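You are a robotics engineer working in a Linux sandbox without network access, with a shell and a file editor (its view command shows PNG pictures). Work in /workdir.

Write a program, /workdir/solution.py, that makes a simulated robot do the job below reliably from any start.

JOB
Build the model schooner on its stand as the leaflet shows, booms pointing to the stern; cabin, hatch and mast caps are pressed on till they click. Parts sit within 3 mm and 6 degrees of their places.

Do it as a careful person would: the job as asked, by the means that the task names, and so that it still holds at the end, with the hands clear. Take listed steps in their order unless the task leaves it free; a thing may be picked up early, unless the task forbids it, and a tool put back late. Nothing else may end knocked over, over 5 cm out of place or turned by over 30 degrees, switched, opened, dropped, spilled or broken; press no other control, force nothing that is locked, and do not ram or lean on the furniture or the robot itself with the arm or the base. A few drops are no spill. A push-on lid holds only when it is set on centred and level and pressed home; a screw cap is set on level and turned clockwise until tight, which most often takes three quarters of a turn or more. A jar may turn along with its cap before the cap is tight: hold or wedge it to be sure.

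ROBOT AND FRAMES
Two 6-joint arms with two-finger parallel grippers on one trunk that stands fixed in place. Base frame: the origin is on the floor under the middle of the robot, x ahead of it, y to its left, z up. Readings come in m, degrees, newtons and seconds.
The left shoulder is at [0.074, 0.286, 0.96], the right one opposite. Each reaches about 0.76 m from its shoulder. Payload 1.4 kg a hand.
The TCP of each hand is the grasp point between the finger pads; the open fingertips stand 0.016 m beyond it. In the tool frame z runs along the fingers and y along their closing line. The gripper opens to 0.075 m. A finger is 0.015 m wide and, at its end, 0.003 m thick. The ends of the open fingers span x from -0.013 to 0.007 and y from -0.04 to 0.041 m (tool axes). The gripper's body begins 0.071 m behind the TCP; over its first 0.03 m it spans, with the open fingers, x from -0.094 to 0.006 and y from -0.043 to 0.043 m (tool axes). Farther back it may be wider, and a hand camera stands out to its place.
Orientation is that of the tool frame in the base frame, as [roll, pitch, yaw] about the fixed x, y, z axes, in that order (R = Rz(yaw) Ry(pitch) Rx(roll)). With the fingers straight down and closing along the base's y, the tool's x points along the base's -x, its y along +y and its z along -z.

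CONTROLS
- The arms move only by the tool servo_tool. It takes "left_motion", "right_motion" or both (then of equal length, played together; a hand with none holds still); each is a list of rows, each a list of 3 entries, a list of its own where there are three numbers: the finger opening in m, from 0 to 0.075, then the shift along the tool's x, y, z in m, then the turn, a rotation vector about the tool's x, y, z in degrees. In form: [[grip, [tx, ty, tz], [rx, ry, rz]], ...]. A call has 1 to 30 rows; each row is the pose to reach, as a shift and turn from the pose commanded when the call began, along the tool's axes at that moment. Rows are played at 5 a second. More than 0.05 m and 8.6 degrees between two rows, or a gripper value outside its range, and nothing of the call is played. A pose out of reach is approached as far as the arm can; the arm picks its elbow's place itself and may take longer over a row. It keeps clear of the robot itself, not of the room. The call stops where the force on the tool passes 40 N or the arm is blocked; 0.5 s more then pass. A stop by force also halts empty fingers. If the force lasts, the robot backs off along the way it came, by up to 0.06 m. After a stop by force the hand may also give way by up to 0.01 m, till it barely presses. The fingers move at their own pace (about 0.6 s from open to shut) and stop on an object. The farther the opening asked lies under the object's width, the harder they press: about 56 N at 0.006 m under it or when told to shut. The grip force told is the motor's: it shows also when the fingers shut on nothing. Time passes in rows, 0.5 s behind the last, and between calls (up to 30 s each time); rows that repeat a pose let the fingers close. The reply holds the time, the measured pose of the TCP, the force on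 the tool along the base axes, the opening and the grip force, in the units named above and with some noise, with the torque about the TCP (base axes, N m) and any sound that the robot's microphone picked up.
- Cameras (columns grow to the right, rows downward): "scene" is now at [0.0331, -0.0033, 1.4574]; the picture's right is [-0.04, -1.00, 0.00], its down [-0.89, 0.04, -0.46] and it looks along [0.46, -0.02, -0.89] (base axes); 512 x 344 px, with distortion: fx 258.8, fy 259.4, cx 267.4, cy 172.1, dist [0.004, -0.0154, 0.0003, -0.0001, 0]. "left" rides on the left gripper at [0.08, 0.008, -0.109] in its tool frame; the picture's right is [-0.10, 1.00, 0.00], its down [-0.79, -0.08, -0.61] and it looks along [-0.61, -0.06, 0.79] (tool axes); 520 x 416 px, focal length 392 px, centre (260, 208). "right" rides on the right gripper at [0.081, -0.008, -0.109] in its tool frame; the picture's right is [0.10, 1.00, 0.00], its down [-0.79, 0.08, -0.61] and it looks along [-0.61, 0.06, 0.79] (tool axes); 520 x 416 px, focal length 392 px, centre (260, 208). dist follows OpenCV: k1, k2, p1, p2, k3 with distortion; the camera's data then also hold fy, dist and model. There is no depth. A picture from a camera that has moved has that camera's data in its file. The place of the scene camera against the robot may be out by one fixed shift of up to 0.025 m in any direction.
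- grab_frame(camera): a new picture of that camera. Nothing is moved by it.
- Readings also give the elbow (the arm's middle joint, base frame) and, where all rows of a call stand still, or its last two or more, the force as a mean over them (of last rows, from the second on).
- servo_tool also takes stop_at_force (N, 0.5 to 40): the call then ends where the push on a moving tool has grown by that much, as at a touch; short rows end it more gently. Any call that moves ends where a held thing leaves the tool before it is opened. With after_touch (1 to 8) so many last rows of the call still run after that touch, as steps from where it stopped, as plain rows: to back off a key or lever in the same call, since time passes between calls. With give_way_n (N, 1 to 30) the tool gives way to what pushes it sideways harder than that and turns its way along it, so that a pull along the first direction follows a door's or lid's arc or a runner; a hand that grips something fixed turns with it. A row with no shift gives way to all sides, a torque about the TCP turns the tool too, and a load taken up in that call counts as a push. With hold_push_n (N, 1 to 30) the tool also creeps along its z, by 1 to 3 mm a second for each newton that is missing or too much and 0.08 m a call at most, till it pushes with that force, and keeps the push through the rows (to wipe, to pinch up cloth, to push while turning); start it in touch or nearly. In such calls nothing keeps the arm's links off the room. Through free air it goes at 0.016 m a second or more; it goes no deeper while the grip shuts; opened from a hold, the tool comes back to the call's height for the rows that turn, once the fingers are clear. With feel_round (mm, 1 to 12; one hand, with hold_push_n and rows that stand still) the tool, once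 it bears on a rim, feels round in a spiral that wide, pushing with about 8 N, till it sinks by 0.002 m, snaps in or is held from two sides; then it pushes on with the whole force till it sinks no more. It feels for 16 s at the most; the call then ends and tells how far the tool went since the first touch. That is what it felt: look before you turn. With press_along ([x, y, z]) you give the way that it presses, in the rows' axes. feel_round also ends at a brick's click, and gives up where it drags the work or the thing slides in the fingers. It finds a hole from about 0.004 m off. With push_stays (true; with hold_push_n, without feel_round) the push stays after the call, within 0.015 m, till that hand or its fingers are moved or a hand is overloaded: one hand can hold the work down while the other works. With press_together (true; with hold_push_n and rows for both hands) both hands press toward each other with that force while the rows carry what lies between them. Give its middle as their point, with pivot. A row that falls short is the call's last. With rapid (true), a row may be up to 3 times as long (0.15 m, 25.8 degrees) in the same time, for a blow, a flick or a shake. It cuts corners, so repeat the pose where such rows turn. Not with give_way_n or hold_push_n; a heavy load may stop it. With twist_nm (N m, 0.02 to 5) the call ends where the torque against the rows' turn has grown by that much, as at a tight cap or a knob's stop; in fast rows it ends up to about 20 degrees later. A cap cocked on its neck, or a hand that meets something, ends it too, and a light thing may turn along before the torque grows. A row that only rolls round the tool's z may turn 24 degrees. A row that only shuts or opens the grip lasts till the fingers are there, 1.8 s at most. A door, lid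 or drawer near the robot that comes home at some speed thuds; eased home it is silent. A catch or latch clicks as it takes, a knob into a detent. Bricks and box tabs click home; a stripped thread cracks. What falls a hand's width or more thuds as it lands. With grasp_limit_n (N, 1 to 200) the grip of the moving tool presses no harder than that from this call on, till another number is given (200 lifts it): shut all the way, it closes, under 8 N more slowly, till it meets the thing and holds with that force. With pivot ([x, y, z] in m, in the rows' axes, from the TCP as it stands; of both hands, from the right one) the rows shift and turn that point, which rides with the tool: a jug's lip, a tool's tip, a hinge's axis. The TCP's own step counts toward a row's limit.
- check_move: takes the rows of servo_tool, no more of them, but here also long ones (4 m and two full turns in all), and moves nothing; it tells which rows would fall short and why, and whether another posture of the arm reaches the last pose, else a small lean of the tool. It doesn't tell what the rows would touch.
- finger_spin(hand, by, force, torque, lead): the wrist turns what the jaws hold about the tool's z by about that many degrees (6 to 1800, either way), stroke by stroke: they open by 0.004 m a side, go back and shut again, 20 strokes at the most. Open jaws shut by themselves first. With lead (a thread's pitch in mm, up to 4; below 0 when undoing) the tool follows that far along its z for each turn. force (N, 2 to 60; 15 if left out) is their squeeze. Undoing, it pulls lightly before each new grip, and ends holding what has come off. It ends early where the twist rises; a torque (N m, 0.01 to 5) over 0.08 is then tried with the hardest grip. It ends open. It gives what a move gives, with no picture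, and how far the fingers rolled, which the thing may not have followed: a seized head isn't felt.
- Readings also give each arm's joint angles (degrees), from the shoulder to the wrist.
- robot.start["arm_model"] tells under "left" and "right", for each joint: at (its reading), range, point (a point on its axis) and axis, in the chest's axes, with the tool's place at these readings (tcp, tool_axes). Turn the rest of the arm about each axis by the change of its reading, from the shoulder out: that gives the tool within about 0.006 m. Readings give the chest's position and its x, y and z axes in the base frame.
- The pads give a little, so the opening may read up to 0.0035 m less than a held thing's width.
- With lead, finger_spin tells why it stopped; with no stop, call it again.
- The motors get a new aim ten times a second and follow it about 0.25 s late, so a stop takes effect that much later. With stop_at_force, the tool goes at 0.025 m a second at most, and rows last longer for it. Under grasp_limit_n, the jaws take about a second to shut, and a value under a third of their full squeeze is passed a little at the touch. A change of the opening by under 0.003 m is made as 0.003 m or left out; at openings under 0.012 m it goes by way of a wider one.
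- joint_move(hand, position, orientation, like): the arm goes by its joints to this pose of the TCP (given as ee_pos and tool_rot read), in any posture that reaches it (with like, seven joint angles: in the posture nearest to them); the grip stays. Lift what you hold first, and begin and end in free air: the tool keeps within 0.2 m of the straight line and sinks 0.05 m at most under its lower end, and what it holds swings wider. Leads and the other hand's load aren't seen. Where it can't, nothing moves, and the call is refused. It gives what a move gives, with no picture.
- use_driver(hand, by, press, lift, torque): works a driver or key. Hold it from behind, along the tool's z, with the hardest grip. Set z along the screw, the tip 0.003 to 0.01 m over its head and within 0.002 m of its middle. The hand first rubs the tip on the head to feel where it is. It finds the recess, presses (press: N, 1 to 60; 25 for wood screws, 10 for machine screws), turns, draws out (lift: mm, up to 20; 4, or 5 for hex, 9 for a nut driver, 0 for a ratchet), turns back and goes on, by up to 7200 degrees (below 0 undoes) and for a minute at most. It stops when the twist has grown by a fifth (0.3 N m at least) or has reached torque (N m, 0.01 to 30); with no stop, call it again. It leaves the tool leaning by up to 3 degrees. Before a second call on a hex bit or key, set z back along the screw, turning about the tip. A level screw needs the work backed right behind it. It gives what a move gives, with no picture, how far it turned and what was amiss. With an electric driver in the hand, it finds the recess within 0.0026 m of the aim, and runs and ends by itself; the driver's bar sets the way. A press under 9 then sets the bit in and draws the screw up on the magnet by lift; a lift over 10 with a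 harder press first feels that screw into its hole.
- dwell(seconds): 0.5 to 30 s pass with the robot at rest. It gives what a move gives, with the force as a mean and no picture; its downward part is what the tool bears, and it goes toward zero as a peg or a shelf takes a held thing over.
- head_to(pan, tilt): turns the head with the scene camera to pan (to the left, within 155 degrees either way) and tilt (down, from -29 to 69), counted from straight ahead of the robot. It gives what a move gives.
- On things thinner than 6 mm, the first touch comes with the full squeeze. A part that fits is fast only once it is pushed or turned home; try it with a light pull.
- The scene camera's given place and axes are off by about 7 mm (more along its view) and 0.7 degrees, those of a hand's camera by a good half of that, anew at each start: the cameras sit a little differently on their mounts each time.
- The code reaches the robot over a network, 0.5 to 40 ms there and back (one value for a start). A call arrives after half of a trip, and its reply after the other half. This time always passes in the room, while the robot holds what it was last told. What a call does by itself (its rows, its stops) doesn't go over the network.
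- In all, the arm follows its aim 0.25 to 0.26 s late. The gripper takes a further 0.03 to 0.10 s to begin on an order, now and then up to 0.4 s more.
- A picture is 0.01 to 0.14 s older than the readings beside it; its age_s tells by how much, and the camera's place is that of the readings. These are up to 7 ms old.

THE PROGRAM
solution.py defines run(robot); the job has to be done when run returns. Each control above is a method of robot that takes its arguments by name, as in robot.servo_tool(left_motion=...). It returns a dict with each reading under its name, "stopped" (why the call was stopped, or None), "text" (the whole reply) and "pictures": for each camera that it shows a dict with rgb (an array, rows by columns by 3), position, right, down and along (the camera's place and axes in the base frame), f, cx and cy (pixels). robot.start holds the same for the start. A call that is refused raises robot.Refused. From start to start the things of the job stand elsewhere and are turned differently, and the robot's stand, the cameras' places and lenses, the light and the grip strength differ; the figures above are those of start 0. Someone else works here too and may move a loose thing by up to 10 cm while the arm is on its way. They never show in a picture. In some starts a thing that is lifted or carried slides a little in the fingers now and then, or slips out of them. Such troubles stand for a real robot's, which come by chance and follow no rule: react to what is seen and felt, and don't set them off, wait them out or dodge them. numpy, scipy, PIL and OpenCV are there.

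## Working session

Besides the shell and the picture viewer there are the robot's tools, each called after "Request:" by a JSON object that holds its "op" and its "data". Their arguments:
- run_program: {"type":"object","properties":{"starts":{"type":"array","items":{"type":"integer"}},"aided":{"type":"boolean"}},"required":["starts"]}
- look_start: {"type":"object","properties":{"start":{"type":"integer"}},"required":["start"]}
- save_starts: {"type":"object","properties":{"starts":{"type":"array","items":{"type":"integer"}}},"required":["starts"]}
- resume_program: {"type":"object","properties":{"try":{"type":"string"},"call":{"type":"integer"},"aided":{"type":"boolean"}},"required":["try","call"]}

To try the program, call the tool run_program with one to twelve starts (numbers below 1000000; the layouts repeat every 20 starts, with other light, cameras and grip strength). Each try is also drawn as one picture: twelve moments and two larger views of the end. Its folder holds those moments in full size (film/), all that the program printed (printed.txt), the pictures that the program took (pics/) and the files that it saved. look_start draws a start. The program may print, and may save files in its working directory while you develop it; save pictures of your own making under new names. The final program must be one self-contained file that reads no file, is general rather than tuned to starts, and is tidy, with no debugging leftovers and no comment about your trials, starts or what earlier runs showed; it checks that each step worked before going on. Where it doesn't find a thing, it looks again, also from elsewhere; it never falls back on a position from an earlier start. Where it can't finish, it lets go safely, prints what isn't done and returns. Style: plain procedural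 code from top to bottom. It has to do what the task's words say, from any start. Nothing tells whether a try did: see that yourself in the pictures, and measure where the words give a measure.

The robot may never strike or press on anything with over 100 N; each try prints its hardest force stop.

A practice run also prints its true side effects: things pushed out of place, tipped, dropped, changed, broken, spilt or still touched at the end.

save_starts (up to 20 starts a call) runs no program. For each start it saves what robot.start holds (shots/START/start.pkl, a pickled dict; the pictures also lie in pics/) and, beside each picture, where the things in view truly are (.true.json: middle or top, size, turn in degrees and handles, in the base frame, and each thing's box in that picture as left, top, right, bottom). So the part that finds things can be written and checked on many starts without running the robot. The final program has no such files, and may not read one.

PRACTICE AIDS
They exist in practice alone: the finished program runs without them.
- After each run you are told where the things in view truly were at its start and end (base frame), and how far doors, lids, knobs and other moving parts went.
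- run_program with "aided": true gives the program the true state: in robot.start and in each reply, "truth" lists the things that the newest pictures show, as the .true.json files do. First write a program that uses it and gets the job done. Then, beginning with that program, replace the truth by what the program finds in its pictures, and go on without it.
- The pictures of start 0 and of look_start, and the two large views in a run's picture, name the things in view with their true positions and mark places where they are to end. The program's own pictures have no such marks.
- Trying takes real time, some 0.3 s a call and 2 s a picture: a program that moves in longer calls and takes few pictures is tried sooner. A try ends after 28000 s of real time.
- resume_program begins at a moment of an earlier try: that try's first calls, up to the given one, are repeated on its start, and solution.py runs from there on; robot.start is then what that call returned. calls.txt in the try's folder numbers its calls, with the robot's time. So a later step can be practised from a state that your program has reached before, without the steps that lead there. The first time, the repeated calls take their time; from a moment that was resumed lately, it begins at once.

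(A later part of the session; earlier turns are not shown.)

```bash
cd /workdir; cat src/i_work.py
```

```text
# ---------------------------------------------------------------- picking up and putting down

def shove_of(thing):
    """The slip of a thing that has been pushed over the table."""
    return thing, spread((6, 6, 0.1), (0.1, 0.1, 3 if thing.name in BIG else 10)), frame(middle_of(thing))


def slide_of(thing):
    """The slip of a held thing between the pads."""
    return thing, spread((4, 0.4, 4), (1, 6, 1)), pose_of(thing.parent) @ frame(Z * 0.008)


def widest_opening(arm, thing, tool, width):
    """The widest opening with which the hand is about as free as with the least one, and its way out; or None."""
    obstacles, options = obstacles_for(arm, [thing], PARKED), []
    for slack in (SLACK, 0.014, 0.024):
        found = examine(arm, thing.shape, pose_of(thing), tool, width, 0, obstacles, -0.5 * MM, slack)
        if found and room_at(arm, tool, min(OPEN, width + slack), boxed([(placed([thing]), 0)])) > 0:
            options.append((min(found.room, 0.003) + 0.03 * slack, slack, (min(OPEN, width + slack), found.out)))
    return max(options)[2] if options else None


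def shun(thing, grip):
    """Makes grips like this one less welcome from now on."""
    grips = grips_of(thing.name)
    grips.costs += 1.0 * (abs((grips.poses - grip)[:, :3] * (1, 1, 1, 25)).max((1, 2)) < 0.3)


def hover_over(thing, plan):
    """Brings the open fingers before a thing and makes sure that it is there. Returns their way out."""
    arm, seen = plan.arm, thing.confirmed
    for stage in range(3):
        tool = pose_of(thing) @ plan.spin @ plan.grip
        room = widest_opening(arm, thing, tool, plan.width)
        if not room:
            raise Trouble("no room for the fingers at the " + thing.name)
        arm.opening, out = room
        if stage == 2:
            break
        if stage == 0 or norm(step_between(pose_of(arm), shifted(tool, out))[:3]) > 0.012:
            travel(arm, joints_or_trouble(arm, shifted(tool, out)))
        if stage == 1:
            run_in(arm, shifted(tool, out - unit(out) * 0.01), unit(out) * 0.01)
        view = look(arm, shove_of(thing))
        say("hover", thing, view)  #D
        seen = shows(view, thing) or (seen and not lacks(view, thing))
    thing.confirmed, thing.misses = False, 2 * (not seen)
    if not seen:
        raise Trouble("the %s isn't where it was" % thing.name)
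    return out


def note_grip(arm, thing, plan):
    """The part rides on the hand now, centred between the pads and turned as they press it."""
    tool, thing.local = pose_of(arm), thing.local @ plan.spin
    attach(thing, arm)
    if plan.spin[2, 2] < 0.99:
        loosen(thing, spread(2, 8))
    loosen(thing, spread((0.4, 3, 0.4), (3, 1.5, 3)), tool @ frame(Z * 0.008))
    pose, across = pose_of(thing), tool[:3, 1]
    contact = carry(pose @ plan.grip, Z * 0.008)
    rows = [(*across, *np.cross(contact - pose[:3, 3], across), (tool[:3, 3] - contact) @ across)] / np.array(0.2 * MM)
    lines = [(0, 0, 0, *np.cross(line, across), -line @ across) for line in pose[:3, :3].T[plan.lines]]
    rows = np.vstack([rows, np.array(lines) / ((2 if thing.name in PLANKS else 0.8) * DEG)])
    learn(thing, arm, rows[:, :6].T @ rows[:, :6], rows[:, :6].T @ rows[:, 6])
    thing.width, thing.pinched, thing.out = plan.width, arm.width, plan.out


def grasp(thing, plan):
    """Shuts the fingers on a thing and checks that they hold it. Returns the way that they came in."""
    arm = plan.arm
    park(other_arm(arm))
    out = hover_over(thing, plan)
    tool = pose_of(thing) @ plan.spin @ plan.grip
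    for attempt in range(3):
        glide(arm, shifted(tool, unit(out) * 0.009), 0.006)
        q = glide(arm, tool, 0.003)
        log("  grip miss", step_between(pose_of(arm), tool)[:3] * 1000)  #D
        if norm(step_between(pose_of(arm), tool)[:3]) < 1.3 * MM:
            break
        note_trim(arm, q)
    opening = arm.opening
    set_opening(arm, 0)
    log("  width", round(arm.width * 1000, 1), "of", round(plan.width * 1000, 1), "moved", step_between(tool, pose_of(arm))[:3] * 1000)  #D
    if abs(arm.width + 1.5 * MM - plan.width) > 3 * MM + 0.15 * plan.width * (thing.name in PLANKS):
        set_opening(arm, opening)
        glide(arm, shifted(tool, out))
        thing.misses = 2
        raise Trouble("the fingers missed the " + thing.name)
    note_grip(arm, thing, plan)
    return out


def lift(thing, out=Z * HOVER):
    """Takes a held thing straight up, out of its socket or off its ground; at the end of the arm's reach by the way that the hand came."""
    arm, socket = thing.parent, thing.socket
    rise = Z * (HOVER + (socket.depth - max(0, height_over(thing, socket)) if socket else 0))
    goal = shifted(pose_of(arm), rise if socket or reach(arm, shifted(pose_of(arm), rise)) is not None else 0.7 * out)
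    for force in (0, 2, 5, 10):
        glide(arm, goal, 0.004, Z * force)
        if pose_of(arm)[2, 3] > goal[2, 3] - 0.007:
            thing.socket = None
            return
    let_go(thing, socket)
    raise Trouble("the %s doesn't come free" % thing.name)


def pick_up(thing, plan):
    """Grips and lifts a thing. After failures in a row, it is looked at anew, and then given more room."""
    try:
        lift(thing, grasp(thing, plan))
    except Trouble as trouble:
        shun(thing, plan.grip)
        world.failures += 1
        if thing in world.things and not load_of(plan.arm):
            if world.failures % 3 == 0:
                raise NoRoute(trouble) from trouble
            if world.failures % 3 == 2 and thing.name not in BIG and not thing.socket:
                forget(thing)
        raise
    world.failures, thing.clicked = 0, False


def check_hold(thing):
    arm = thing.parent
    if arm.width < thing.pinched - max(2 * MM, 0.25 * thing.pinched) or thing.misses >= 4:
        note_loss(thing)
        raise Trouble("the %s has slipped out of the fingers" % thing.name)


def settle(thing, place):
    """The part is taken to be down in its socket, with no more than the play that it has there."""
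    yaw = heading((inverse(pose_of(place)) @ pose_of(thing))[:3, 0]) * (thing.name not in (*PLANKS, *ROUND))
    lean = 1.2 if thing.name in ("mast", "jib") else 0.2 if thing.name in PLANKS else 0.7
    reset(thing, place.parent, place.local @ frame(axes=turn(Z * yaw)), spread(0.25, (lean, lean, 0.25 if thing.name in PLANKS else 2)))
    thing.socket = place


def let_go(thing, socket):
    """Takes the strain off the arm, opens the fingers and draws them away."""
    arm = thing.parent
    arm.trim = np.zeros(6)
    play(arm, [arm.q] * 2)
    tool, thing.socket = pose_of(arm), socket
    attach(thing, socket and socket.parent)
    opening, out = widest_opening(arm, thing, tool, thing.width) or (min(OPEN, thing.width + SLACK), thing.out)
    set_opening(arm, opening)
    if socket:
        settle(thing, socket)
    else:
        loosen(thing, spread(1.0, 2))
    glide(arm, shifted(tool, out), 0.006)
    arm.opening = min(OPEN, opening + 0.012)


def tool_for(thing, place, height):
    """The tool's pose with the held part that high over a station."""
    pose = pose_of(place)
    return shifted(pose, (pose[:3, 2] if place.depth else Z) * height) @ inverse(thing.local)


def bring_over(thing, place, height):
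    """Carries a held part to that height over a station and sees how it sits in the fingers."""
    arm = thing.parent
    park(other_arm(arm))
    travel(arm, joints_or_trouble(arm, tool_for(thing, place, height)))
    view = look(arm, *ship_slips(), slide_of(thing))
    say("over", thing, view, place.parent or thing)  #D
    check_hold(thing)
    if room_at(arm, tool_for(thing, place, 0), thing.width, obstacles_for(arm)) < -1.5 * MM:
        raise Trouble("the %s doesn't go there as it is held" % thing.name)


def put_down(thing, place):
    arm = thing.parent
    bring_over(thing, place, HOVER)
    run_in(arm, tool_for(thing, place, 0.007), Z * 0.008)
    for below in (1.5, 4):
        glide(arm, tool_for(thing, place, -below * MM), 0.002)
        if step_between(pose_of(place), pose_of(thing))[2] < 0.5 * MM:
            break
    log("  put", step_between(pose_of(place), pose_of(thing)) * (1000, 1000, 1000, 57, 57, 57))  #D
    let_go(thing, None)
    reset(thing, None, shifted(pose_of(place.rest or place), step_between(pose_of(place), pose_of(thing))[:3] * (1, 1, 0)), spread((2, 2, 0.3), (0.5, 0.5, 3)))
    view = look(arm, shove_of(thing))
    say("put down", thing, view)  #D
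    thing.misses = 0 if shows(view, thing) else 2


# ---------------------------------------------------------------- fitting

def entry_points(thing):
    """Where a part first meets its seat, in its own frame."""
    return np.array([(0, 0, thing.shape.corners[:, 2].min())] + [(STERN_PIN * MM, 0, 0)] * (thing.name in PLANKS))


def offsets_from(thing, place):
    return carry(inverse(pose_of(place)) @ pose_of(thing), entry_points(thing)) - entry_points(thing)


def height_over(thing, place):
    return offsets_from(thing, place)[:, 2].max()


def beside(thing, place):
    """How far a part's entry is from its station's line."""
    return np.linalg.norm(offsets_from(thing, place)[:, :2], axis=1).max()


def slide(thing, place, height, pace, force=0.0):
    """Moves a held part along its station's line to that height, pushing down with that force."""
    arm, start = thing.parent, height_over(thing, place)
    heights = np.linspace(start, height, math.ceil(abs(height - start) / pace) + 1)[1:]
    play(arm, [joints_for(arm.parent.local, tool_for(thing, place, each)) for each in (*heights, height)], -Z * force)


def ship_slips():
    """How the ship may have changed: the stand may have been pushed, a mast may lean over and a gaff may swing round."""
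    return ([shove_of(stand) for stand in named("stand")]
            + [(mast, spread(0.05, (3, 3, 0.05)), pose_of(mast) @ frame(-Z * 0.005)) for mast in world.fitted.values() if mast.name == "mast"]
            + [(gaff, spread(0.05, (0.5, 0.5, 8))) for gaff in world.fitted.values() if "gaff" in gaff.name])


def is_on_a_mast(place):
    return place.parent in named("mast")


def watch(thing, place, eyes):
    """Sees where a held part and its seat are; either may have moved."""
    views = [look(eye, *ship_slips(), slide_of(thing)) for eye in eyes]
    for view in views: say(view.camera.parent.name, thing, view, place.parent)  #D
    log("  seen", offsets_from(thing, place).ravel() * 1000 - [0, 0, place.depth * 1000] * len(entry_points(thing)))  #D
    check_hold(thing)
    if named("stand")[0].misses >= 3:
        raise Trouble("the stand isn't where it was")


def sight_in(thing, place, earlier):
    """Sees afresh, with the other hand from two new sides, how a held part stands over its station. Returns the arms that see them."""
    arm, eyes = thing.parent, []
    tools = tool_for(thing, place, 0), shifted(tool_for(thing, place, 0), thing.out), tool_for(thing, place, place.depth + HOVER)
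    avoid = [body for tool in tools for body in arm_bodies(arm, joints_for(arm.parent.local, tool))]
    target = carry(pose_of(thing), entry_points(thing).mean(0) - Z * 0.002)
    loosen(thing, spread(0.7, 0.7))
    loosen(place.parent, spread(0.02, (0.7, 0.7, 0.02)) if is_on_a_mast(place) else spread((0.1, 0.1, 0.01), (0.01, 0.01, 0.1)))
    for _ in range(2):
        watcher = go_to_see([thing, place.parent], target, 0.2, earlier[-1:], avoid, [other_arm(arm)])
        if watcher:
            eyes = [watcher]
            watch(thing, place, eyes)
            earlier.append(pose_of(watcher.camera)[:3, 3])
    return eyes + [arm]


def line_up(thing, place, eyes):
    """Holds a part just over its station, as well in line as the arm can."""
    arm = thing.parent
    for _ in range(3):
        for _ in range(2):
            run_in(arm, tool_for(thing, place, place.depth + 0.006), Z * 0.009)
            log("  run in", round(beside(thing, place) * 1000, 1), round((height_over(thing, place) - place.depth) * 1000, 1))  #D
            if beside(thing, place) < 0.6 * MM:
                break
        before = tool_for(thing, place, place.depth)
        if eyes:
            watch(thing, place, eyes)
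        if norm(step_between(before, tool_for(thing, place, place.depth))[:3]) < 0.8 * MM and beside(thing, place) < 1.0 * MM:
            break


def note_entry(thing, place):
    """A part that has gone in is on its station's line."""
    pose, axes = pose_of(thing), pose_of(place)[:3, :2].T
    rows = np.array([(*axis, *np.cross(pose[:3, :3] @ point, axis), -off) for point, offsets in zip(entry_points(thing), offsets_from(thing, place))
                     for axis, off in zip(axes, offsets)]) / ((2 if is_on_a_mast(place) else 0.5) * MM)
    loosen(thing, spread((0.7, 0.7, 0.1), 0.3))
    learn(thing, place.parent, rows[:, :6].T @ rows[:, :6], rows[:, :6].T @ rows[:, 6])


def enter(thing, place):
    """Pecks at the hole or pin with a held part, where it is seen and round that place, till it goes in. Returns the arms that see it."""
    earlier, eyes, clicks = [pose_of(thing.parent.camera)[:3, 3]], [], world.clicks
    for attempt in range(12):
        radius, angle = 0.6 * MM * attempt ** 0.5 * (attempt % 4 > 0), 2.4 * attempt
        trial = Record(**vars(place))
        trial.local = place.local @ frame(turn(Z * angle) @ X * radius, turn(Z * radius * world.random.normal() * 6 * (thing.name in PLANKS)))
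        if attempt % 4 == 0 or is_on_a_mast(place):
            run_in(thing.parent, tool_for(thing, place, place.depth + 0.008), Z * 0.009)
            eyes = sight_in(thing, place, earlier)
        line_up(thing, trial, eyes if attempt % 4 == 0 else [])
        thing.socket = place
        for force in (0, 2.5):
            slide(thing, trial, place.depth - 0.009, 0.0015, force)
            log("  peck", attempt, force, offsets_from(thing, place).ravel() * 1000 - [0, 0, place.depth * 1000] * len(entry_points(thing)))  #D
            if height_over(thing, place) < place.depth - 0.005:
                break
        watch(thing, place, eyes)
        if world.clicks > clicks or (height_over(thing, place) < place.depth - 0.0045 and beside(thing, place) < 0.005):
            note_entry(thing, place)
            return eyes
        lift(thing)
    raise Trouble("the %s doesn't go in" % thing.name)


def push_home(thing, place):
    """Slides a held part that has entered down to its seat, with more force where it sticks."""
    stuck = 0
    while stuck < 3:
        height = height_over(thing, place)
        slide(thing, place, max(height - 0.025, -2 * MM), 0.004 if height > 0.03 else 0.002, 1.0 + 3 * stuck)
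        log("  down", stuck, offsets_from(thing, place).ravel() * 1000)  #D
        if height_over(thing, place) < (0.3 + stuck) * MM:
            break
        stuck = stuck + 1 if height_over(thing, place) > height - 0.004 else 0
    if height_over(thing, place) > 0.014:
        raise Trouble("the %s sticks on its way down" % thing.name)


def press(arm, clicks):
    """Presses the fingertips down where they are, harder and harder, till one more click has been heard than that."""
    q, arm.trim, last = arm.q, np.zeros(6), 0
    for force in (7, 11, 15, 19, 23, 27, 31):
        if world.clicks == clicks:
            play(arm, [q] * 4, -np.outer(np.linspace(last, force, 4), Z))
            log("  press", force, step_between(tool_at(arm, q), pose_of(arm))[:3] * 1000, world.robot.log[-1]["reply"][arm.name + "_force"])  #D
            last = force
    play(arm, [q] * 4, -np.outer(np.linspace(last, 0, 4), Z))


def seat_and_let_go(thing, place, clicks):
    """Pushes a held part home; one that has to click is pressed till more clicks than that have been heard."""
    try:
        push_home(thing, place)
        if thing.name in CLICKING and world.clicks == clicks and height_over(thing, place) < 0.006:
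            press(thing.parent, clicks)
    finally:
        thing.clicked |= world.clicks > clicks
    let_go(thing, place)


def error_of(thing, place):
    """How far a part is from its station: the distance of its middle, and its turn."""
    middle = frame(thing.shape.centre)
    error = step_between(pose_of(as_turned(thing, place)) @ middle, pose_of(thing) @ middle)
    return norm(error[:3]), norm(error[3:5] if thing.name in ROUND else error[3:])


def as_turned(thing, place):
    """Of the station's turns that are all the same to a part, the one nearest to how the part is turned."""
    spin = min(spins_of(thing.name), key=lambda spin: norm(step_between(pose_of(place) @ spin, pose_of(thing))[3:]))
    return Record(**vars(place) | dict(local=place.local @ spin))


def is_in_line(thing, place):
    """Whether a part is in or on its station already, so that pushing and turning it will do."""
    return (thing.socket is not None and beside(thing, place) < 0.005 and height_over(thing, place) < place.depth - 0.003
            and error_of(thing, place)[1] < (70 if "gaff" in thing.name else 25) * DEG)


def transfer(thing, stations):
    """Moves a part to a final one of these stations, if need be by way of others. Returns the arms that saw it arrive."""
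    for _ in range(5):
        held = thing.parent in world.arms.values()
        plan = route_to(thing, stations)
        if not plan:
            raise NoRoute("there is no way to move the " + thing.name)
        log(thing.name, plan.arm.name, "legs", sum(not each.rest for each in plan.way), "lean" * bool(plan.to.rest), "value", round(plan.value, 1), "width", round(plan.width * 1000, 1), "tilt", round(np.degrees(np.arccos(-(pose_of(thing) @ plan.spin @ plan.grip)[2, 2]))), "to", pose_of(plan.to)[:3, 3] * 1000)  #D
        stations, final = stations + [each for each in plan.way if each not in stations], plan.to.final
        if not held:
            pick_up(thing, plan)
            view = look(plan.arm, slide_of(thing))
            say("lifted", thing, view)  #D
            check_hold(thing)
            plan = plan_route(thing, [station(pose_of(thing)), Record(**vars(plan.to) | dict(final=True))], 1)
            if not plan:
                continue
        thing.out, eyes, clicks = plan.out, [plan.arm], world.clicks
        if plan.to.depth:
            bring_over(thing, plan.to, plan.to.depth + HOVER)
            eyes = enter(thing, plan.to)
            seat_and_let_go(thing, plan.to, clicks)
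        else:
            put_down(thing, plan.to)
        if final:
            return eyes
        if thing.misses >= 2:
            break
    raise Trouble("the %s hasn't got to its place" % thing.name)


def adjust(thing, place):
    """Takes hold of a part that is in line with its seat and pushes and turns it home."""
    plan = plan_route(thing, [station(pose_of(thing)), station(place.local, place.parent, final=True)], 1)
    if not plan:
        raise Trouble("the %s can't be gripped where it sits" % thing.name)
    log("adjust", thing.name, plan.arm.name, np.array(error_of(thing, place)) * (1000, 57))  #D
    grasp(thing, plan)
    place = as_turned(thing, place)
    glide(plan.arm, tool_for(thing, place, max(0, height_over(thing, place)) + MM), 0.003)
    seat_and_let_go(thing, place, world.clicks)
    return [plan.arm]


def touch(thing, plan, action):
    """Sets the shut fingertips on a thing, lets them act there and takes them away."""
    if not plan:
        raise Trouble("the fingertips can't get at the " + thing.name)
    arm, grip = plan[0], inverse(pose_of(thing)) @ plan[1]
    park(other_arm(arm))
    arm.opening = 0.03
    travel(arm, joints_or_trouble(arm, shifted(plan[1], way_off(plan[1]))))
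    view = look(arm, *(ship_slips() if thing.socket else [shove_of(thing)]))
    say("touch", thing, view)  #D
    if lacks(view, thing) and not thing.socket:
        thing.misses = 2
        raise Trouble("the %s isn't where it was" % thing.name)
    set_opening(arm, 0)
    for _ in range(2):
        run_in(arm, shifted(pose_of(thing) @ grip, Z * 0.005), Z * 0.006)
    glide(arm, shifted(pose_of(thing) @ grip, -Z * 0.003), 0.002)
    log("  touched", step_between(pose_of(thing) @ grip, pose_of(arm))[:3] * 1000)  #D
    try:
        action(arm)
    finally:
        glide(arm, shifted(pose_of(arm), way_off(pose_of(arm))), 0.006)
        arm.opening = 0.03
    return [arm]


def press_on(thing):
    clicks = world.clicks
    eyes = touch(thing, plan_press(thing), lambda arm: press(arm, clicks))
    thing.clicked = world.clicks > clicks
    return eyes


def drag(thing, shift, plan):
    """Presses the fingertips lightly on a thing and slides it over the table."""
    def pull(arm):
        start = pose_of(arm)
        glide(arm, start, push=-Z * 3)
        glide(arm, shifted(start, shift), 0.004, unit(shift) * 1.5 - Z * 3)
        log("  dragged", step_between(start, pose_of(arm))[:3] * 1000, shift * 1000)  #D
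        thing.local = shifted(thing.local, step_between(start, pose_of(arm))[:3] * (1, 1, 0))
        loosen(*shove_of(thing))

    touch(thing, plan, pull)
    thing.misses = 2
```

```bash
cd /workdir; cat src/j_main.py
```

```text
# ---------------------------------------------------------------- keeping track of things

TRIES = 16
SMALL = ("large gaff", "cabin", "hatch", "bowsprit", "cap", "cask", "helm", "mast", "jib", "small gaff")
EASEL = make_shape([(np.vstack([box((0, 200), (-212, 212), (0,)), box((135, 200), (-235, 235), (275,))]), "black")], step=10)


def slab(xs, ys, top, pose=np.eye(4)):
    """A block that stands on the table, given in metres."""
    return block(np.divide(xs, MM), np.divide(ys, MM), (700, top / MM), 60), pose


def rope_off(things, margin=0.1):
    """Keeps the hands out of where these things may have got to."""
    corners = np.vstack([carry(pose, shape.corners) for shape, pose in placed(things)])
    (x, y, _), (far_x, far_y, _) = corners.min(0) - margin, corners.max(0) + margin
    world.fixtures["unseen"] = slab((x, far_x), (y, far_y), TRAY_TOP + (0.11 if named("stand") == [] or "stand" in [thing.name for thing in things] else 0.015))


def note_walls():
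    """The leaflet stands on a strut before the wall; at each side, another wall or table may begin just beyond the things."""
    sideways = np.concatenate([carry(pose_of(thing), thing.shape.corners)[:, 1] for thing in world.things] + [(-0.5, 0.45)])
    world.fixtures["left"] = slab((0, 0.9), sideways.max() + (0.02, 0.1), 1.4)
    world.fixtures["right"] = slab((0, 0.9), sideways.min() - (0.2, 0.12), 0.9)
    world.fixtures["back"] = slab((0.68, 0.9), (-0.7, 0.7), 1.3)
    for leaflet in named("leaflet"):
        world.fixtures["easel"] = EASEL, pose_of(leaflet)
        world.fixtures["back"] = slab((0.15, 0.25), (-0.9, 0.9), 1.4, shifted(pose_of(leaflet), -Z * pose_of(leaflet)[2, 3]))


def table_cells():
    """The cells of the map where a part may lie."""
    places = MAP.places.reshape(-1, 3) + Z * 0.01
    free = (places[:, 0] > 0.17) & (places[:, 1] > -0.66)
    for shape, pose in (world.fixtures["left"], world.fixtures["back"]) if named("leaflet") else ():
        free &= clearance(shape, carry(inverse(pose), places)) > -0.05 * (shape is world.fixtures["left"][0])
    free = free.reshape(MAP.size[::-1])
    return free & ~cells_near(named("leaflet"), 0) if named("leaflet") else free


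def look_from_the_head():
    """Finds the big things in a picture of the whole table."""
    world.robot.head_to(pan=0, tilt=62)
    view = scene_picture()
    for name in filter(is_missing, BIG):
        for fit in candidates([view], name, MAP.places[..., 0] > 0.17)[:1]:
            log("  scene", name, round(fit.score, 2))  #D
            if fit.score > 0.75:
                pose = resting(name, turn(Z * heading(fit.pose[:3, 0])), carry(fit.pose, SHAPES[name].centre) * (1, 1, 0) + Z * TABLE)
                thing = add_thing(name, pose, spread((40, 40, 0.1), (0.05, 0.05, 5)))
                learn(thing, view.camera, *evidence(fit, pose, spread(1.5, 1)))
                aim_view(view)
    view.fits = {}; say("scene", None, view)  #D


def stock_tray():
    """The kit comes with the masts, the jib and the small gaff in their places on the tray; later views check that."""
    for name in ("mast", "jib", "small gaff"):
        for place in tray_stations(name):
            if is_missing(name):
                add_thing(name, place.local, spread((0.6, 0.6, 0.2), (0.7, 0.7, 0.1 if name == "mast" else 3)), place.parent, place)


def confirm(thing):
    """Looks for a thing where it was last seen, from up to three sides. Returns whether it is there."""
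    earlier, laden = [], any(other.parent is thing for other in world.things)
    slip = (thing, spread((40, 40, 0.1), (0.1, 0.1, 12)), frame(middle_of(thing))) if laden and thing.name == "stand" else shove_of(thing)
    for _ in range(2 + laden):
        arm = go_to_see([thing], middle_of(thing), 0.2 + (1.3 + laden) * min(thing.shape.radius, 0.12), earlier)
        if arm:
            view = look(arm, slip)
            say("confirm", thing, view)  #D
            earlier.append(view.pose[:3, 3])
            if shows(view, thing) and view.fits[thing].score > 0.55:
                thing.confirmed = True
                return True
    return False


def search(names, wanted, most):
    """Surveys the wanted cells of the map with the hands' cameras and finds the missing things of these names."""
    if any(map(is_missing, names)):
        find(names, survey(wanted & table_cells(), most), wanted & table_cells())


def search_everywhere(names):
    world.fixtures["unseen"] = slab((0.15, 0.9), (-0.7, 0.7), TRAY_TOP + (0.11 if is_missing("stand") or is_missing("large gaff") else 0.015))
    search(names, MAP.places[..., 0] < 0.8, 7)
    del world.fixtures["unseen"]


def look_round():
    """Calibrates the cameras and finds the kit, with the hands high till all tall things are known."""
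    note_walls()
    world.fixtures["unseen"] = slab((0.15, 0.9), (-0.7, 0.7), TRAY_TOP + 0.13)
    for arm in world.arms.values():
        park(arm)
        calibrate_mount(arm)
    look_from_the_head()
    stock_tray()
    note_walls()
    views = []
    for arm in world.arms.values():
        plain = [thing for thing in world.things if thing.name in BIG[:4]]
        for thing in sorted(plain, key=lambda thing: norm(middle_of(thing) - arm.parent.local[:3, 3]))[:3]:
            if go_to_see([thing], middle_of(thing), 0.38, arms=[arm]):
                views.append(study(calibrate_mount(arm)))
                say("lock", thing, views[-1])  #D
        park(arm)
    kit = [thing for thing in world.things if thing.name != "leaflet"]
    wanted = table_cells() & (cells_near(kit, 0.15) if len(kit) > 8 else True)
    views += survey(wanted, 6)
    for thing in list(world.things):
        if thing.name != "leaflet" and thing in world.things and not any(shows(view, thing) for view in views) and not confirm(thing):
            forget(thing)
    lacked_tray, world.lost = is_missing("tray"), []
    find(BIG, views, wanted)
    if lacked_tray:
        stock_tray()
    note_walls()
    for tray in named("tray"):
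        find(["large gaff"], views, cells_near([tray], 0))
    find(["large gaff"], views, wanted)
    if not is_missing("large gaff"):
        world.fixtures["unseen"] = slab((0.15, 0.9), (-0.7, 0.7), TRAY_TOP + 0.015)
    find(SMALL[1:], views, wanted)
    search_everywhere(BIG + SMALL)
    note_walls()
    report_things(); dump_world('world.pkl')  #D


def take_stock():
    """Frees a held part, and looks again for all that isn't where it was."""
    world.fixtures.pop("unseen", None)
    for load in filter(None, map(load_of, world.arms.values())):
        check_hold(load)
        if load.socket:
            lift(load)
    doubted = [thing for thing in world.things if thing.misses >= 2 and thing.parent not in world.arms.values()
               and (is_loose(thing) or thing.name == "stand")]
    for arm in world.arms.values() if doubted or world.lost else ():
        park(arm)
    for thing in doubted:
        rope_off([thing])
        if thing.misses >= 2 and not confirm(thing):
            if world.fitted and thing.name == "stand":
                raise Trouble("the stand isn't where it was")
            forget(thing)
    while world.lost:
        lost = world.lost.pop()
        rope_off([lost])
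        search([lost.name], cells_near([lost], 0.13), 2)
        search_everywhere([lost.name])
        report_things()  #D
    world.fixtures.pop("unseen", None)


def need(name):
    """The loose things of this name; they are looked for if none is known."""
    for _ in range(2):
        things = [thing for thing in named(name) if thing not in world.fitted.values()]
        if things:
            return things
        search_everywhere([name])
    raise Trouble("the %s can't be found" % name)


# ---------------------------------------------------------------- making room

def neighbours_of(thing, distance):
    """The loose things within that distance, the nearest first."""
    gaps = {other: apart(*placed([other, thing]), distance) for other in world.things if other is not thing and is_loose(other)}
    return sorted((other for other in gaps if gaps[other] < distance), key=gaps.get)


def lies_on(other, thing):
    """Whether lifting the thing would lift the other one too."""
    return not other.socket and not thing.socket and middle_of(other)[2] > middle_of(thing)[2] - 0.02 and apart(
        (thing.shape, shifted(pose_of(thing), Z * 0.006)), *placed([other]), 0.01) < min(0, apart(*placed([thing, other]), 0.01) - MM)


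def drag_shifts(thing, others):
    """The shifts by which a thing could be dragged if these others were gone, the most promising first."""
    pose, options = shifted(pose_of(thing), Z * 0.003), []
    around = boxed([(placed(other for other in world.things if other is not thing and other not in others), 0)])
    on_table = carry(pose, thing.shape.corners)[:, 2].min() < TABLE + 0.008
    for angle, length in itertools.product(np.arange(12) * np.pi / 6, (0.03, 0.06, 0.1, 0.14, 0.19)[:5 if on_table else 1]):
        shift = turn(Z * angle) @ X * length
        rooms = [gap([(thing.shape, shifted(pose, shift * share))], around, 0.03, floor=0) for share in np.linspace(0, 1, 6)]
        place = middle_of(thing) + shift
        if min(rooms[1:]) > min(rooms[0], 0.005) - 0.5 * MM and (world.table @ (*place[:2], 1)).max() < -0.01:
            far = min(norm((place - arm.parent.local[:3, 3])[:2]) for arm in world.arms.values())
            options.append((max(0, abs(far - 0.35) - 0.12) + 0.5 * length - 1.5 * rooms[-1], len(options), shift))
    return [shift for _, _, shift in sorted(options)] if not thing.socket and "gaff" not in thing.name else []


def make_room(thing, patience):
    """Takes the first step of the easiest way to a grip on a thing: a neighbour is put away, or the thing is dragged or put elsewhere."""
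    pose, others = pose_of(thing), [other for other in neighbours_of(thing, 0.25) if not lies_on(thing, other)]
    grip = easiest_grip(thing, pose, others)
    least, gone, room, pull = grip.cost + 2 * world.failures * (not grip.gone), grip.gone, grip.bodies, None
    for shift in drag_shifts(thing, others)[:12]:
        path = [(thing.shape, shifted(pose, shift * share + Z * 0.003)) for share in (0.25, 0.5, 0.75, 1)]
        swept = in_the_path(path, others)
        cost = (1.5 if thing.name in PLANKS else 14) + 10 * norm(shift) + bother_of(swept)
        if cost < least and plan_drag(thing, shift, swept):
            later = easiest_grip(thing, shifted(pose, shift), others)
            cost += later.cost - bother_of(set(swept) & set(later.gone))
            if cost < least:
                least, gone, room, pull = cost, swept, path + later.bodies, shift
    log("  room", thing.name, round(least, 1), [other.name for other in gone], None if pull is None else pull * 1000)  #D
    world.reserved = world.reserved + room if patience < 1 else room
    if gone:
        put_away(min(gone, key=lambda other: middle_of(other)[0]), patience)
    elif pull is not None:
        drag(thing, pull, plan_drag(thing, pull, []))
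    elif np.isfinite(least):
        log("snatch", thing.name, grip.arm.name, "skew", round(math.acos(min(1, grip.spin[2, 2])) / DEG))  #D
        pick_up(thing, grip)


def set_aside(thing):
    """Puts a held thing down anywhere; if the fingers let it lie in no other way, it is set down to topple over."""
    start, tilted = [station(pose_of(thing))], [DOWN @ turn(Y * angle * DEG) @ thing.local[:3, :3] for angle in (0, 20, -20)]
    if plan_route(thing, start + (places := spare_stations(thing, 80)), 1):
        return transfer(thing, places)
    world.reserved = []
    for height, rests in itertools.product((0, 0.005, 0.012, 0.025), ((), tilted)):
        places = [station(shifted(each.local, Z * height), cost=each.cost, final=True) for each in free_stations(thing, 80, rests)]
        plan = plan_route(thing, start + places, 1)
        if plan:
            thing.out = plan.out
            return put_down(thing, plan.to)
    raise Trouble("there is no place to put the %s down" % thing.name)


def put_away(thing, patience):
    if thing.parent in world.arms.values():
        return set_aside(thing)
    move(thing, spare_stations(thing, 40), patience)


def move(thing, stations, patience=2):
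    """Transfers a thing; what lies on it goes first, and room is made if there is no way or the grips keep failing."""
    for load in filter(None, map(load_of, world.arms.values())):
        if load is not thing:
            set_aside(load)
    for other in neighbours_of(thing, 0.004) if patience else ():
        if lies_on(other, thing):
            log("  burden", other.name)  #D
            put_away(other, patience - 1)
    try:
        return transfer(thing, stations)
    except NoRoute:
        if thing.parent in world.arms.values():
            set_aside(thing)
        elif patience:
            make_room(thing, patience - 1)
        raise


# ---------------------------------------------------------------- the job

def choose_site():
    """Where to build: athwart the robot, well within the reach of both arms, with little to clear away."""
    need("tray")
    stand = need("stand")[0]
    world.table = ConvexHull(np.vstack([carry(pose_of(thing), thing.shape.corners)[:, :2] for thing in world.things])).equations
    now = *pose_of(stand)[:2, 3], heading(pose_of(stand)[:3, 0]) / DEG
    sites, scale = np.vstack([now, *world.tried, world.random.uniform((0.36, -0.15, -120), (0.53, 0.3, -65), (1500, 3))]), (0.05, 0.08, 25)
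    costs = (((sites - (0.42, 0, -95)) / scale) ** 2).sum(1) + 1.5 * (np.arange(len(sites)) > 0)
    costs += sum(0.7 * np.exp(-(((sites - tried) / scale) ** 2).sum(1)) for tried in world.tried[2:])
    least = np.inf
    for cost, (x, y, yaw) in sorted(zip(costs, sites.tolist())):
        site = frame((x, y, TABLE), turn(Z * yaw * DEG))
        for thing in world.things:
            if cost < least and thing is not stand and in_the_yard(thing.name, pose_of(thing), site):
                cost += 100 if not is_loose(thing) or thing.socket else 4 if thing.name in PLANKS else 2 if thing.name == "helm" else 1.2
        if cost < least:
            least, best, world.site = cost, (x, y, yaw), site
    world.tried.append(best)
    log("site", world.site[:2, 3] * 1000, round(heading(world.site[:, 0]) / DEG), round(least, 1))  #D


def clear_the_yard(but=None):
    for thing in list(world.things):
        if is_loose(thing) and thing is not but and not thing.socket and in_the_yard(thing.name, pose_of(thing), world.site, 0.7):
            put_away(thing, 2)


def place_the_stand():
    choose_site()
    stand, place = need("stand")[0], station(world.site, final=True)
    if stand.parent or np.any(np.greater(error_of(stand, place), (0.02, 10 * DEG))):
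        clear_the_yard()
        move(stand, [place])
    world.site = pose_of(stand)


def is_within(thing, place):
    return np.all(np.less(error_of(thing, place), (2.3 * MM, 4.6 * DEG)))


def is_seated(thing, place, eyes):
    """Looks from two sides whether a part sits as it should; in its socket it can only be raised or turned."""
    earlier = []
    play = spread((0.2, 0.2, 6), (1, 1, 0.3) if thing.name in PLANKS else (1.5, 1.5, 10))
    for eye in [*eyes, None, None]:
        if len(earlier) < 2:
            eye = eye or go_to_see([thing], middle_of(thing), 0.2 + thing.shape.radius, earlier)
        if len(earlier) < 2 and eye:
            view = look(eye, *ship_slips(), (thing, play))
            say("check", thing, view, place.parent)  #D
            earlier += [view.pose[:3, 3]] * shows(view, thing)
    thing.misses = 0 if earlier else 2
    report_seat(thing, place)  #D
    if height_over(thing, place) < -MM:
        settle(thing, place)
    return earlier and is_within(thing, place)


def look_on_the_seat(seat):
    """Looks whether a part that has been lost has fallen into its seat."""
    place = seat_stations(seat)[0]
    thing = add_thing(SEATS[seat][0], place.local, spread(0.3, 1), place.parent, place)
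    if not is_seated(thing, place, []) or not confirm(thing):
        world.things.remove(thing)


def fit_part(seat):
    """Brings a part to its seat, or goes on with one that is partly there, and checks it."""
    if seat == "keel" and not any(keel.socket for keel in named(seat)) and error_of(need("stand")[0], station(world.site))[0] > 0.03:
        place_the_stand()
    stations = seat_stations(seat)
    place, world.site = stations[0], pose_of(named("stand")[0])
    if all(thing in world.fitted.values() for thing in named(SEATS[seat][0])):
        look_on_the_seat(seat)
    thing = min(need(SEATS[seat][0]), key=lambda thing: (thing.parent not in world.arms.values(), beside(thing, place)))
    if not is_in_line(thing, place):
        clear_the_yard(thing)
        eyes = move(thing, stations)
    elif thing.name in CLICKING and not thing.clicked and error_of(thing, place)[1] < 4.6 * DEG:
        eyes = press_on(thing)
    else:
        eyes = [] if is_within(thing, place) else adjust(thing, place)
    if not is_seated(thing, place, eyes):
        raise Trouble("the %s doesn't sit as it should" % seat)
    if thing.name in CLICKING and not thing.clicked:
        raise Trouble("the %s hasn't clicked" % seat)
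    settle(thing, place)
    world.fitted[seat], world.reserved = thing, []
    log("FITTED", seat)  #D


def check_the_ship():
    """Looks the ship over from both sides; what has come out of place counts as not fitted again."""
    parts = {seat: part for seat, part in world.fitted.items() if part.name not in (*PLANKS, "mast")}
    for part in parts.values():
        loosen(part, spread((0.2, 0.2, 0.7), (0.3, 0.3, 5 if "gaff" in part.name else 1)))
    middle, views = middle_of(world.fitted["deck"]) + Z * 0.05, []
    for arm in world.arms.values():
        if go_to_see([parts["large gaff"], parts["jib"]], middle, 0.34, [view.pose[:3, 3] for view in views], arms=[arm]):
            views.append(look(arm, *ship_slips()))
            say("ship", world.fitted["deck"], views[-1])  #D
    for seat, part in parts.items():
        place = seat_stations(seat)[0]
        if not (any(shows(view, part) for view in views) and is_within(part, place) or is_seated(part, place, [])):
            del world.fitted[seat]


def persist(step, *arguments):
    """Does a step; after trouble it takes stock and tries again."""
    for _ in range(TRIES):
        try:
            take_stock()
            return step(*arguments)
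        except Exception as trouble:
            print("Trouble:", trouble)
            log("TROUBLE", "" if isinstance(trouble, Trouble) else "CRASH " + _tb.format_exc()[-700:])  #D
    raise Trouble("a step has failed again and again")


def empty_hands():
    for arm in world.arms.values():
        if load_of(arm):
            set_aside(load_of(arm))
    for arm in world.arms.values():
        park(arm)


def run(robot):
    begin(robot)
    try:
        persist(look_round)
        persist(place_the_stand)
        for _ in range(3):
            for seat in SEATS:
                if seat not in world.fitted:
                    persist(fit_part, seat)
            persist(check_the_ship)
            if len(world.fitted) == len(SEATS):
                break
    except Trouble as trouble:
        print("Giving up:", trouble)
    try:
        persist(empty_hands)
    except Trouble:
        print("The hands couldn't be cleared.")
    missing = [seat for seat in SEATS if seat not in world.fitted]
    print("Not done: " + ", ".join(missing) if missing else "The schooner is built.")
```

```bash
cd /workdir; cat src/b_parts.py; cat t74.py t75.py st.py dry.sh ds.sh ed.py
```

```text
# ---------------------------------------------------------------- the kit, in mm; x points to the bow

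TABLE = 0.74
TRAY_TOP = TABLE + 24 * MM
STATIONS = np.array([0, 0.076, 0.162, 0.293, 0.48, 0.631, 0.736, 0.818, 0.893, 1])
BEAMS = np.array([0.557, 0.712, 0.849, 0.962, 1, 0.967, 0.856, 0.689, 0.459, 0.034])
STERN_PIN, MAIN_MAST, FORE_MAST = -72.0, -36.0, 40.0
KEEL_LEVEL, PIN_TOP, COLLAR, MAST_TOP = 27, 107.2, 26.3, 128
PIN_HOLES = [(STERN_PIN, 0, 3.9, 16), (0, 0, 2.9, 16)]
MAST_HOLES = [(MAIN_MAST, 0, 3.9, 16), (FORE_MAST, 0, 3.9, 16)]
PEG_HOLES = [(-114.5, 0, 2.95, 4), (66, 12, 2.7, 16), (66, -12, 2.7, 16), (91, 0, 2.95, 4), (112, 0, 2.95, 4)]
PLANKS = {  # underside and top as (stern, length, beam), thickness, colour, holes
    "keel": ((-91, 150.6, 17.6), (-100, 179.7, 26.1), 12, "black", PIN_HOLES),
    "red plank": ((-100.5, 179.5, 26), (-111, 209.8, 42.9), 12, "red", PIN_HOLES),
    "white plank": ((-111.5, 209.9, 43.1), (-120.4, 234, 52.7), 12, "white", PIN_HOLES),
    "yellow plank": ((-119.9, 232.6, 51.5), (-127.1, 251.1, 56.2), 12, "yellow", PIN_HOLES),
    "blue plank": ((-126.8, 249.8, 55.3), (-132.3, 264.2, 58.4), 12, "blue", PIN_HOLES + MAST_HOLES),
    "deck": ((-132.3, 264.1, 58.6), (-133.8, 268, 59), 10, "pale wood", PIN_HOLES + MAST_HOLES + PEG_HOLES),
}
ROUND_PEG = (lathe([(-9, 1.7), (-8, 2.45), (0, 2.45)]), "wood")
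SQUARE_PEG = (square([(-9, 1.6), (-8, 2.6), (0, 2.6)]), "wood")
TRAY_HOLES = [(0, 0, 3.9, 16), (0, -55, 3.9, 16), (0, -120, 2.95, 4), (-140, 0, 2.95, 4), (-195, -5, 2.95, 4),
              (-140, -45, 2.7, 16), (-140, -90, 2.7, 16)]
TRAY_PINS = [(-65, -160), (-65, -70)]


def hole_marks(holes, level):
    return [ring_mark((x, y, level), radius, Z, corners) for x, y, radius, corners in holes]


def plank_shape(underside, top, thickness, colour, holes):
    outline = [(stern + t * length, side * b * beam / 2, z) for t, b in zip(STATIONS, BEAMS) for side in (-1, 1)
               for (stern, length, beam), z in ((underside, 0), (top, thickness))]
    return make_shape([(np.array(outline), colour)], hole_marks(holes, thickness), step=4)


def house_shape(length, width, height, roof, walls, top, hole, portholes=()):
    """A deckhouse whose roof stands out all round, with the hole for a pin in its underside."""
    bodies = [(box((1 - length / 2, length / 2 - 1), (0.9 - width / 2, width / 2 - 0.9), (0, height - roof)), walls),
              (box((-length / 2, length / 2), (-width / 2, width / 2), (height - roof, height)), top)]
    marks = [ring_mark((x, side * (width / 2 - 0.9), 8.5), 2.4, side * Y) for x in portholes for side in (1, -1)]
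    return make_shape(bodies, marks + [ring_mark((0, 0, 0), hole, -Z)])


def cloth(corners):
    return np.array([(x, y, z) for x, z in corners for y in (-1.1, 1.1)]), "cloth"


def gaff_shape(boom, peak, height):
    bodies = [(lathe([(0, 6.85), (77.6, 6.85)]), "cloth"), cloth([(-5, 4), (-boom, 4), (-peak, height), (-5, 72)]),
              (rod((-6, 0, 3.4), (-boom - 1, 0, 3.4), 1.3), "wood"), (rod((-6, 0, 72.4), (-peak, 0, height), 1.85), "wood")]
    return make_shape(bodies, [ring_mark((0, 0, 77.6), 4), ring_mark((0, 0, 0), 4, -Z)], step=2.5)


def helm_shape():
    spokes = [(np.cos(a), np.sin(a)) for a in np.arange(4) * 45 * DEG]
    wheel = [(rod((-7.4, -10 * a, 12 - 10 * b), (-7.4, 10 * a, 12 + 10 * b), 0.8), "brass") for a, b in spokes]
    wheel.append((lathe([(-8.4, 7.5), (-6.5, 7.5)])[:, (2, 1, 0)] + (0, 0, 12), "brass"))
    shape = make_shape([(square([(0, 5.4), (16, 5.4)]), "wood"), SQUARE_PEG, *wheel], step=1.5)
    shape.shares *= np.where(shape.owners < 2, 1, 0.3)
    return shape


SHAPES = {name: plank_shape(*sizes) for name, sizes in PLANKS.items()} | {
    "stand": make_shape([(box((-105.2, 93.4), (-41.8, 41.8), (0, 14.5)), "dark wood")]
                        + [(lathe([(14.5, 7.6), (KEEL_LEVEL, 7.6)], (x, 0)), "brass") for x in (STERN_PIN, 0)]
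                        + [(lathe([(KEEL_LEVEL, r), (105.3, r), (PIN_TOP, r - 1.4)], (x, 0)), "wood")
                           for x, r in ((STERN_PIN, 3.8), (0, 2.75))], step=3),
    "tray": make_shape([(np.vstack([box((-272, 22), (-180, 30), (-24, 0)), box((-275, 25), (-177, 27), (-24, 0))]), "pale wood")]
                       + [(lathe([(0, 3.5), (27, 3.5)], pin), "wood") for pin in TRAY_PINS], hole_marks(TRAY_HOLES, 0), step=5),
    "cabin": house_shape(37.8, 33.5, 17.8, 2.5, "white", "red", 3.7, (-8, 8)),
    "hatch": house_shape(27.5, 31.3, 12.8, 1.8, "green", "green", 2.9),
    "bowsprit": make_shape([(np.vstack([box((-11.9, 12.5), (-5.05, 5.05), (0, 9.9)), box((56,), (-2.55, 2.55), (0, 9.9))]), "white"),
                            SQUARE_PEG], step=1.5),
    "cask": make_shape([(lathe([(0, 5.7), (3.7, 6.85), (13, 6.85), (16.7, 5.7)]), "dark wood"), ROUND_PEG], step=1.5),
    "helm": helm_shape(),
    "mast": make_shape([(lathe([(0, 6.25), (COLLAR, 6.25)]), "wood"), (lathe([(-21, 2.7), (-19.5, 3.75), (0, 3.75)]), "wood"),
                        (lathe([(COLLAR, 3.75), (MAST_TOP - 1.7, 3.75), (MAST_TOP - 0.3, 2.4)]), "wood")]),
    "jib": make_shape([(square([(0, 5.3), (25, 5.3)]), "wood"), SQUARE_PEG, cloth([(-27.9, 24.9), (54.5, 24.9), (-33.6, 112)]),
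                       (rod((-28.3, 0, 23.2), (55.1, 0, 23.2), 1.2), "wood")], step=2.5),
    "small gaff": gaff_shape(58, 43, 94.8),
    "large gaff": gaff_shape(88, 65.3, 103.8),
    "cap": make_shape([(lathe([(0, 7.3), (7.1, 7.3), (11.4, 7), (14.6, 3.3)]), "brass")], [ring_mark((0, 0, 0), 3.9, -Z)], step=1.5),
}
SHAPES["leaflet"] = make_shape([(box((0, 2), (-212, 212), (1, 301)) @ turn(Y * 30.5 * DEG).T, "white")], step=10)
RESTS = {  # the ways a part lies on a flat top besides upright, as roll and pitch in degrees
    "cask": [(0, 93), (180, 0)], "cap": [(0, 90)], "helm": [(0, -90), (0, 90), (90, 21), (-90, 21)], "mast": [(0, 91.5)],
    "bowsprit": [(0, 9), (90, 3), (-90, 3), (180, 0)], "jib": [(93, 0), (-93, 0)],
    "cabin": [(86, 0), (0, 86), (180, 0)], "hatch": [(85, 0), (0, 85), (180, 0)],
    "small gaff": [(90, -4), (-90, -4)], "large gaff": [(90, -3), (-90, -3)]}
NEVER_UPRIGHT = ("helm", "bowsprit", "mast", "jib")
ROUND = ("cask", "cap", "mast")
SEATS = {  # part, what it sits on, where on that, how far it slides on or in, and the step of the leaflet
    name: (name, "stand", (0, 0, KEEL_LEVEL + 12 * k), PIN_TOP - KEEL_LEVEL - 12 * k, 2 + k) for k, name in enumerate(PLANKS)} | {
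    "cabin": ("cabin", "deck", (STERN_PIN, 0, 10), 11, 8), "hatch": ("hatch", "deck", (0, 0, 10), 11, 8),
    "helm": ("helm", "deck", (-114.5, 0, 10), 9, 9), "bowsprit": ("bowsprit", "deck", (112, 0, 10), 9, 9),
    "port cask": ("cask", "deck", (66, 12, 10), 9, 9), "starboard cask": ("cask", "deck", (66, -12, 10), 9, 9),
    "main mast": ("mast", "deck", (MAIN_MAST, 0, 10), 21, 10), "foremast": ("mast", "deck", (FORE_MAST, 0, 10), 21, 10),
    "large gaff": ("large gaff", "main mast", (0, 0, COLLAR), MAST_TOP - COLLAR, 11),
    "small gaff": ("small gaff", "foremast", (0, 0, COLLAR), MAST_TOP - COLLAR, 11), "jib": ("jib", "deck", (91, 0, 10), 9, 11),
    "main cap": ("cap", "main mast", (0, 0, MAST_TOP - 10), 10, 12), "fore cap": ("cap", "foremast", (0, 0, MAST_TOP - 10), 10, 12)}
CLICKING = ("cabin", "hatch", "cap")
BORES = {"mast": 3.9, "cask": 2.7, "helm": 2.95, "bowsprit": 2.95, "jib": 2.95}


def rests_of(name):
    return [turn(Y * pitch * DEG) @ turn(X * roll * DEG) for roll, pitch in [(0, 0)] * (name not in NEVER_UPRIGHT) + RESTS.get(name, [])]


def resting(name, axes, place):
    """The pose of a part, turned that way, whose middle is over this place on a flat top."""
    shape = SHAPES[name]
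    return frame(place - (*(axes @ shape.centre)[:2], (shape.corners @ axes[2]).min()), axes)


from st import *
for n in (8,10):
    W('v/dry/%d.pkl'%n);t=named('bowsprit')[0];g=grips_of(t.name);print(n,rpy(pose_of(t)),rpy(world.site))
    def ok(st): return np.hstack([np.isfinite(rough_costs(a,pose_of(st)@g.poses,g.widths,st.depth,obstacles_for(a,[t],PARKED),MM)) for a in world.arms.values()])
    S={}
    for k,r in enumerate(rests_of(t.name)): S[str(RESTS[t.name][k])]=np.any([ok(s) for s in free_stations(t,12,[r])],0)
    S['tray']=np.any([ok(s) for s in tray_stations(t.name) if has_room(t,s)],0);S['seat']=ok(seat_stations('bowsprit')[0]);S['now']=ok(station(pose_of(t)))
    for a in S: print(a.ljust(10),[int((S[a]&S[b]).sum()) for b in S])
from st import *
for n in (8,10):
    W('v/dry/%d.pkl'%n);t=named('bowsprit')[0]
    for k,r in enumerate(rests_of(t.name)[1:]):
        t.local=free_stations(t,1,[r])[0].local;t0=time.time();p=route_to(t,seat_stations('bowsprit'));print(n,rpy(t.local),p and (round(float(p.value),1),[(rpy(pose_of(s))[3:5].round().tolist(),s.depth) for s in p.way]),round(time.time()-t0))
W('v/dry/9.pkl');print(rpy(pose_of(named('helm')[0])),rpy(pose_of(named('tray')[0])),rpy(pose_of(named('leaflet')[0])))
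"""load a saved world: from st import *; W('016_start166','keel')"""
import pickle,glob,time,sys,numpy as np
np.set_printoptions(precision=1,suppress=True,linewidth=200)
exec(compile(''.join(open(f).read() for f in sorted(glob.glob('/workdir/src/*.py'))),'all','exec'),globals())
def log(*a): print(*a)
class _U(pickle.Unpickler):
    def persistent_load(s,k): return Record if k=='Record' else None if k=='robot' else PLATFORM if k=='PLATFORM' else SHAPES[k]
def W(run,seat=None):
    f=run if seat is None else sorted(glob.glob('/workdir/runs/%s/state_%s_*.pkl'%(run,seat)))[0]
    vars(world).clear();vars(world).update(_U(open(f,'rb')).load())
def rpy(P): return np.r_[P[:3,3]*1000,Rotation.from_matrix(P[:3,:3]).as_euler('xyz',degrees=True)]
#!/bin/bash
# dry.sh N.. : dry runs, two at a time -> v/dry/N.txt
export OMP_NUM_THREADS=1 OPENBLAS_NUM_THREADS=1; mkdir -p /workdir/v/dry; cd /workdir
printf "%s\n" "$@" | xargs -P2 -I{} sh -c 'timeout 1500 python fake.py {} > v/dry/{}.txt 2>&1'
for n in "$@"; do echo "$n: $(grep -c legs v/dry/$n.txt) moves $(grep -c Trouble v/dry/$n.txt) troubles $(grep -h 'FAILED\|CRASH' v/dry/$n.txt | head -1| cut -c1-60) $(grep -h END v/dry/$n.txt | awk '{printf "%d s cpu %d fitted %d",$3,$11,$13}')"; done
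def sub(f,a,b):
    import glob
    f=glob.glob('/workdir/src/%s_*.py'%f)[0] if len(f)==1 else f
    s=open(f).read();assert s.count(a)==1,(f,s.count(a),a);open(f,'w').write(s.replace(a,b))
def between(k,a,b,new):
    import glob
    f=glob.glob('/workdir/src/%s_*.py'%k)[0];s=open(f).read();i=s.index(a);j=s.index(b,i);open(f,'w').write(s[:i]+new+s[j:])
```

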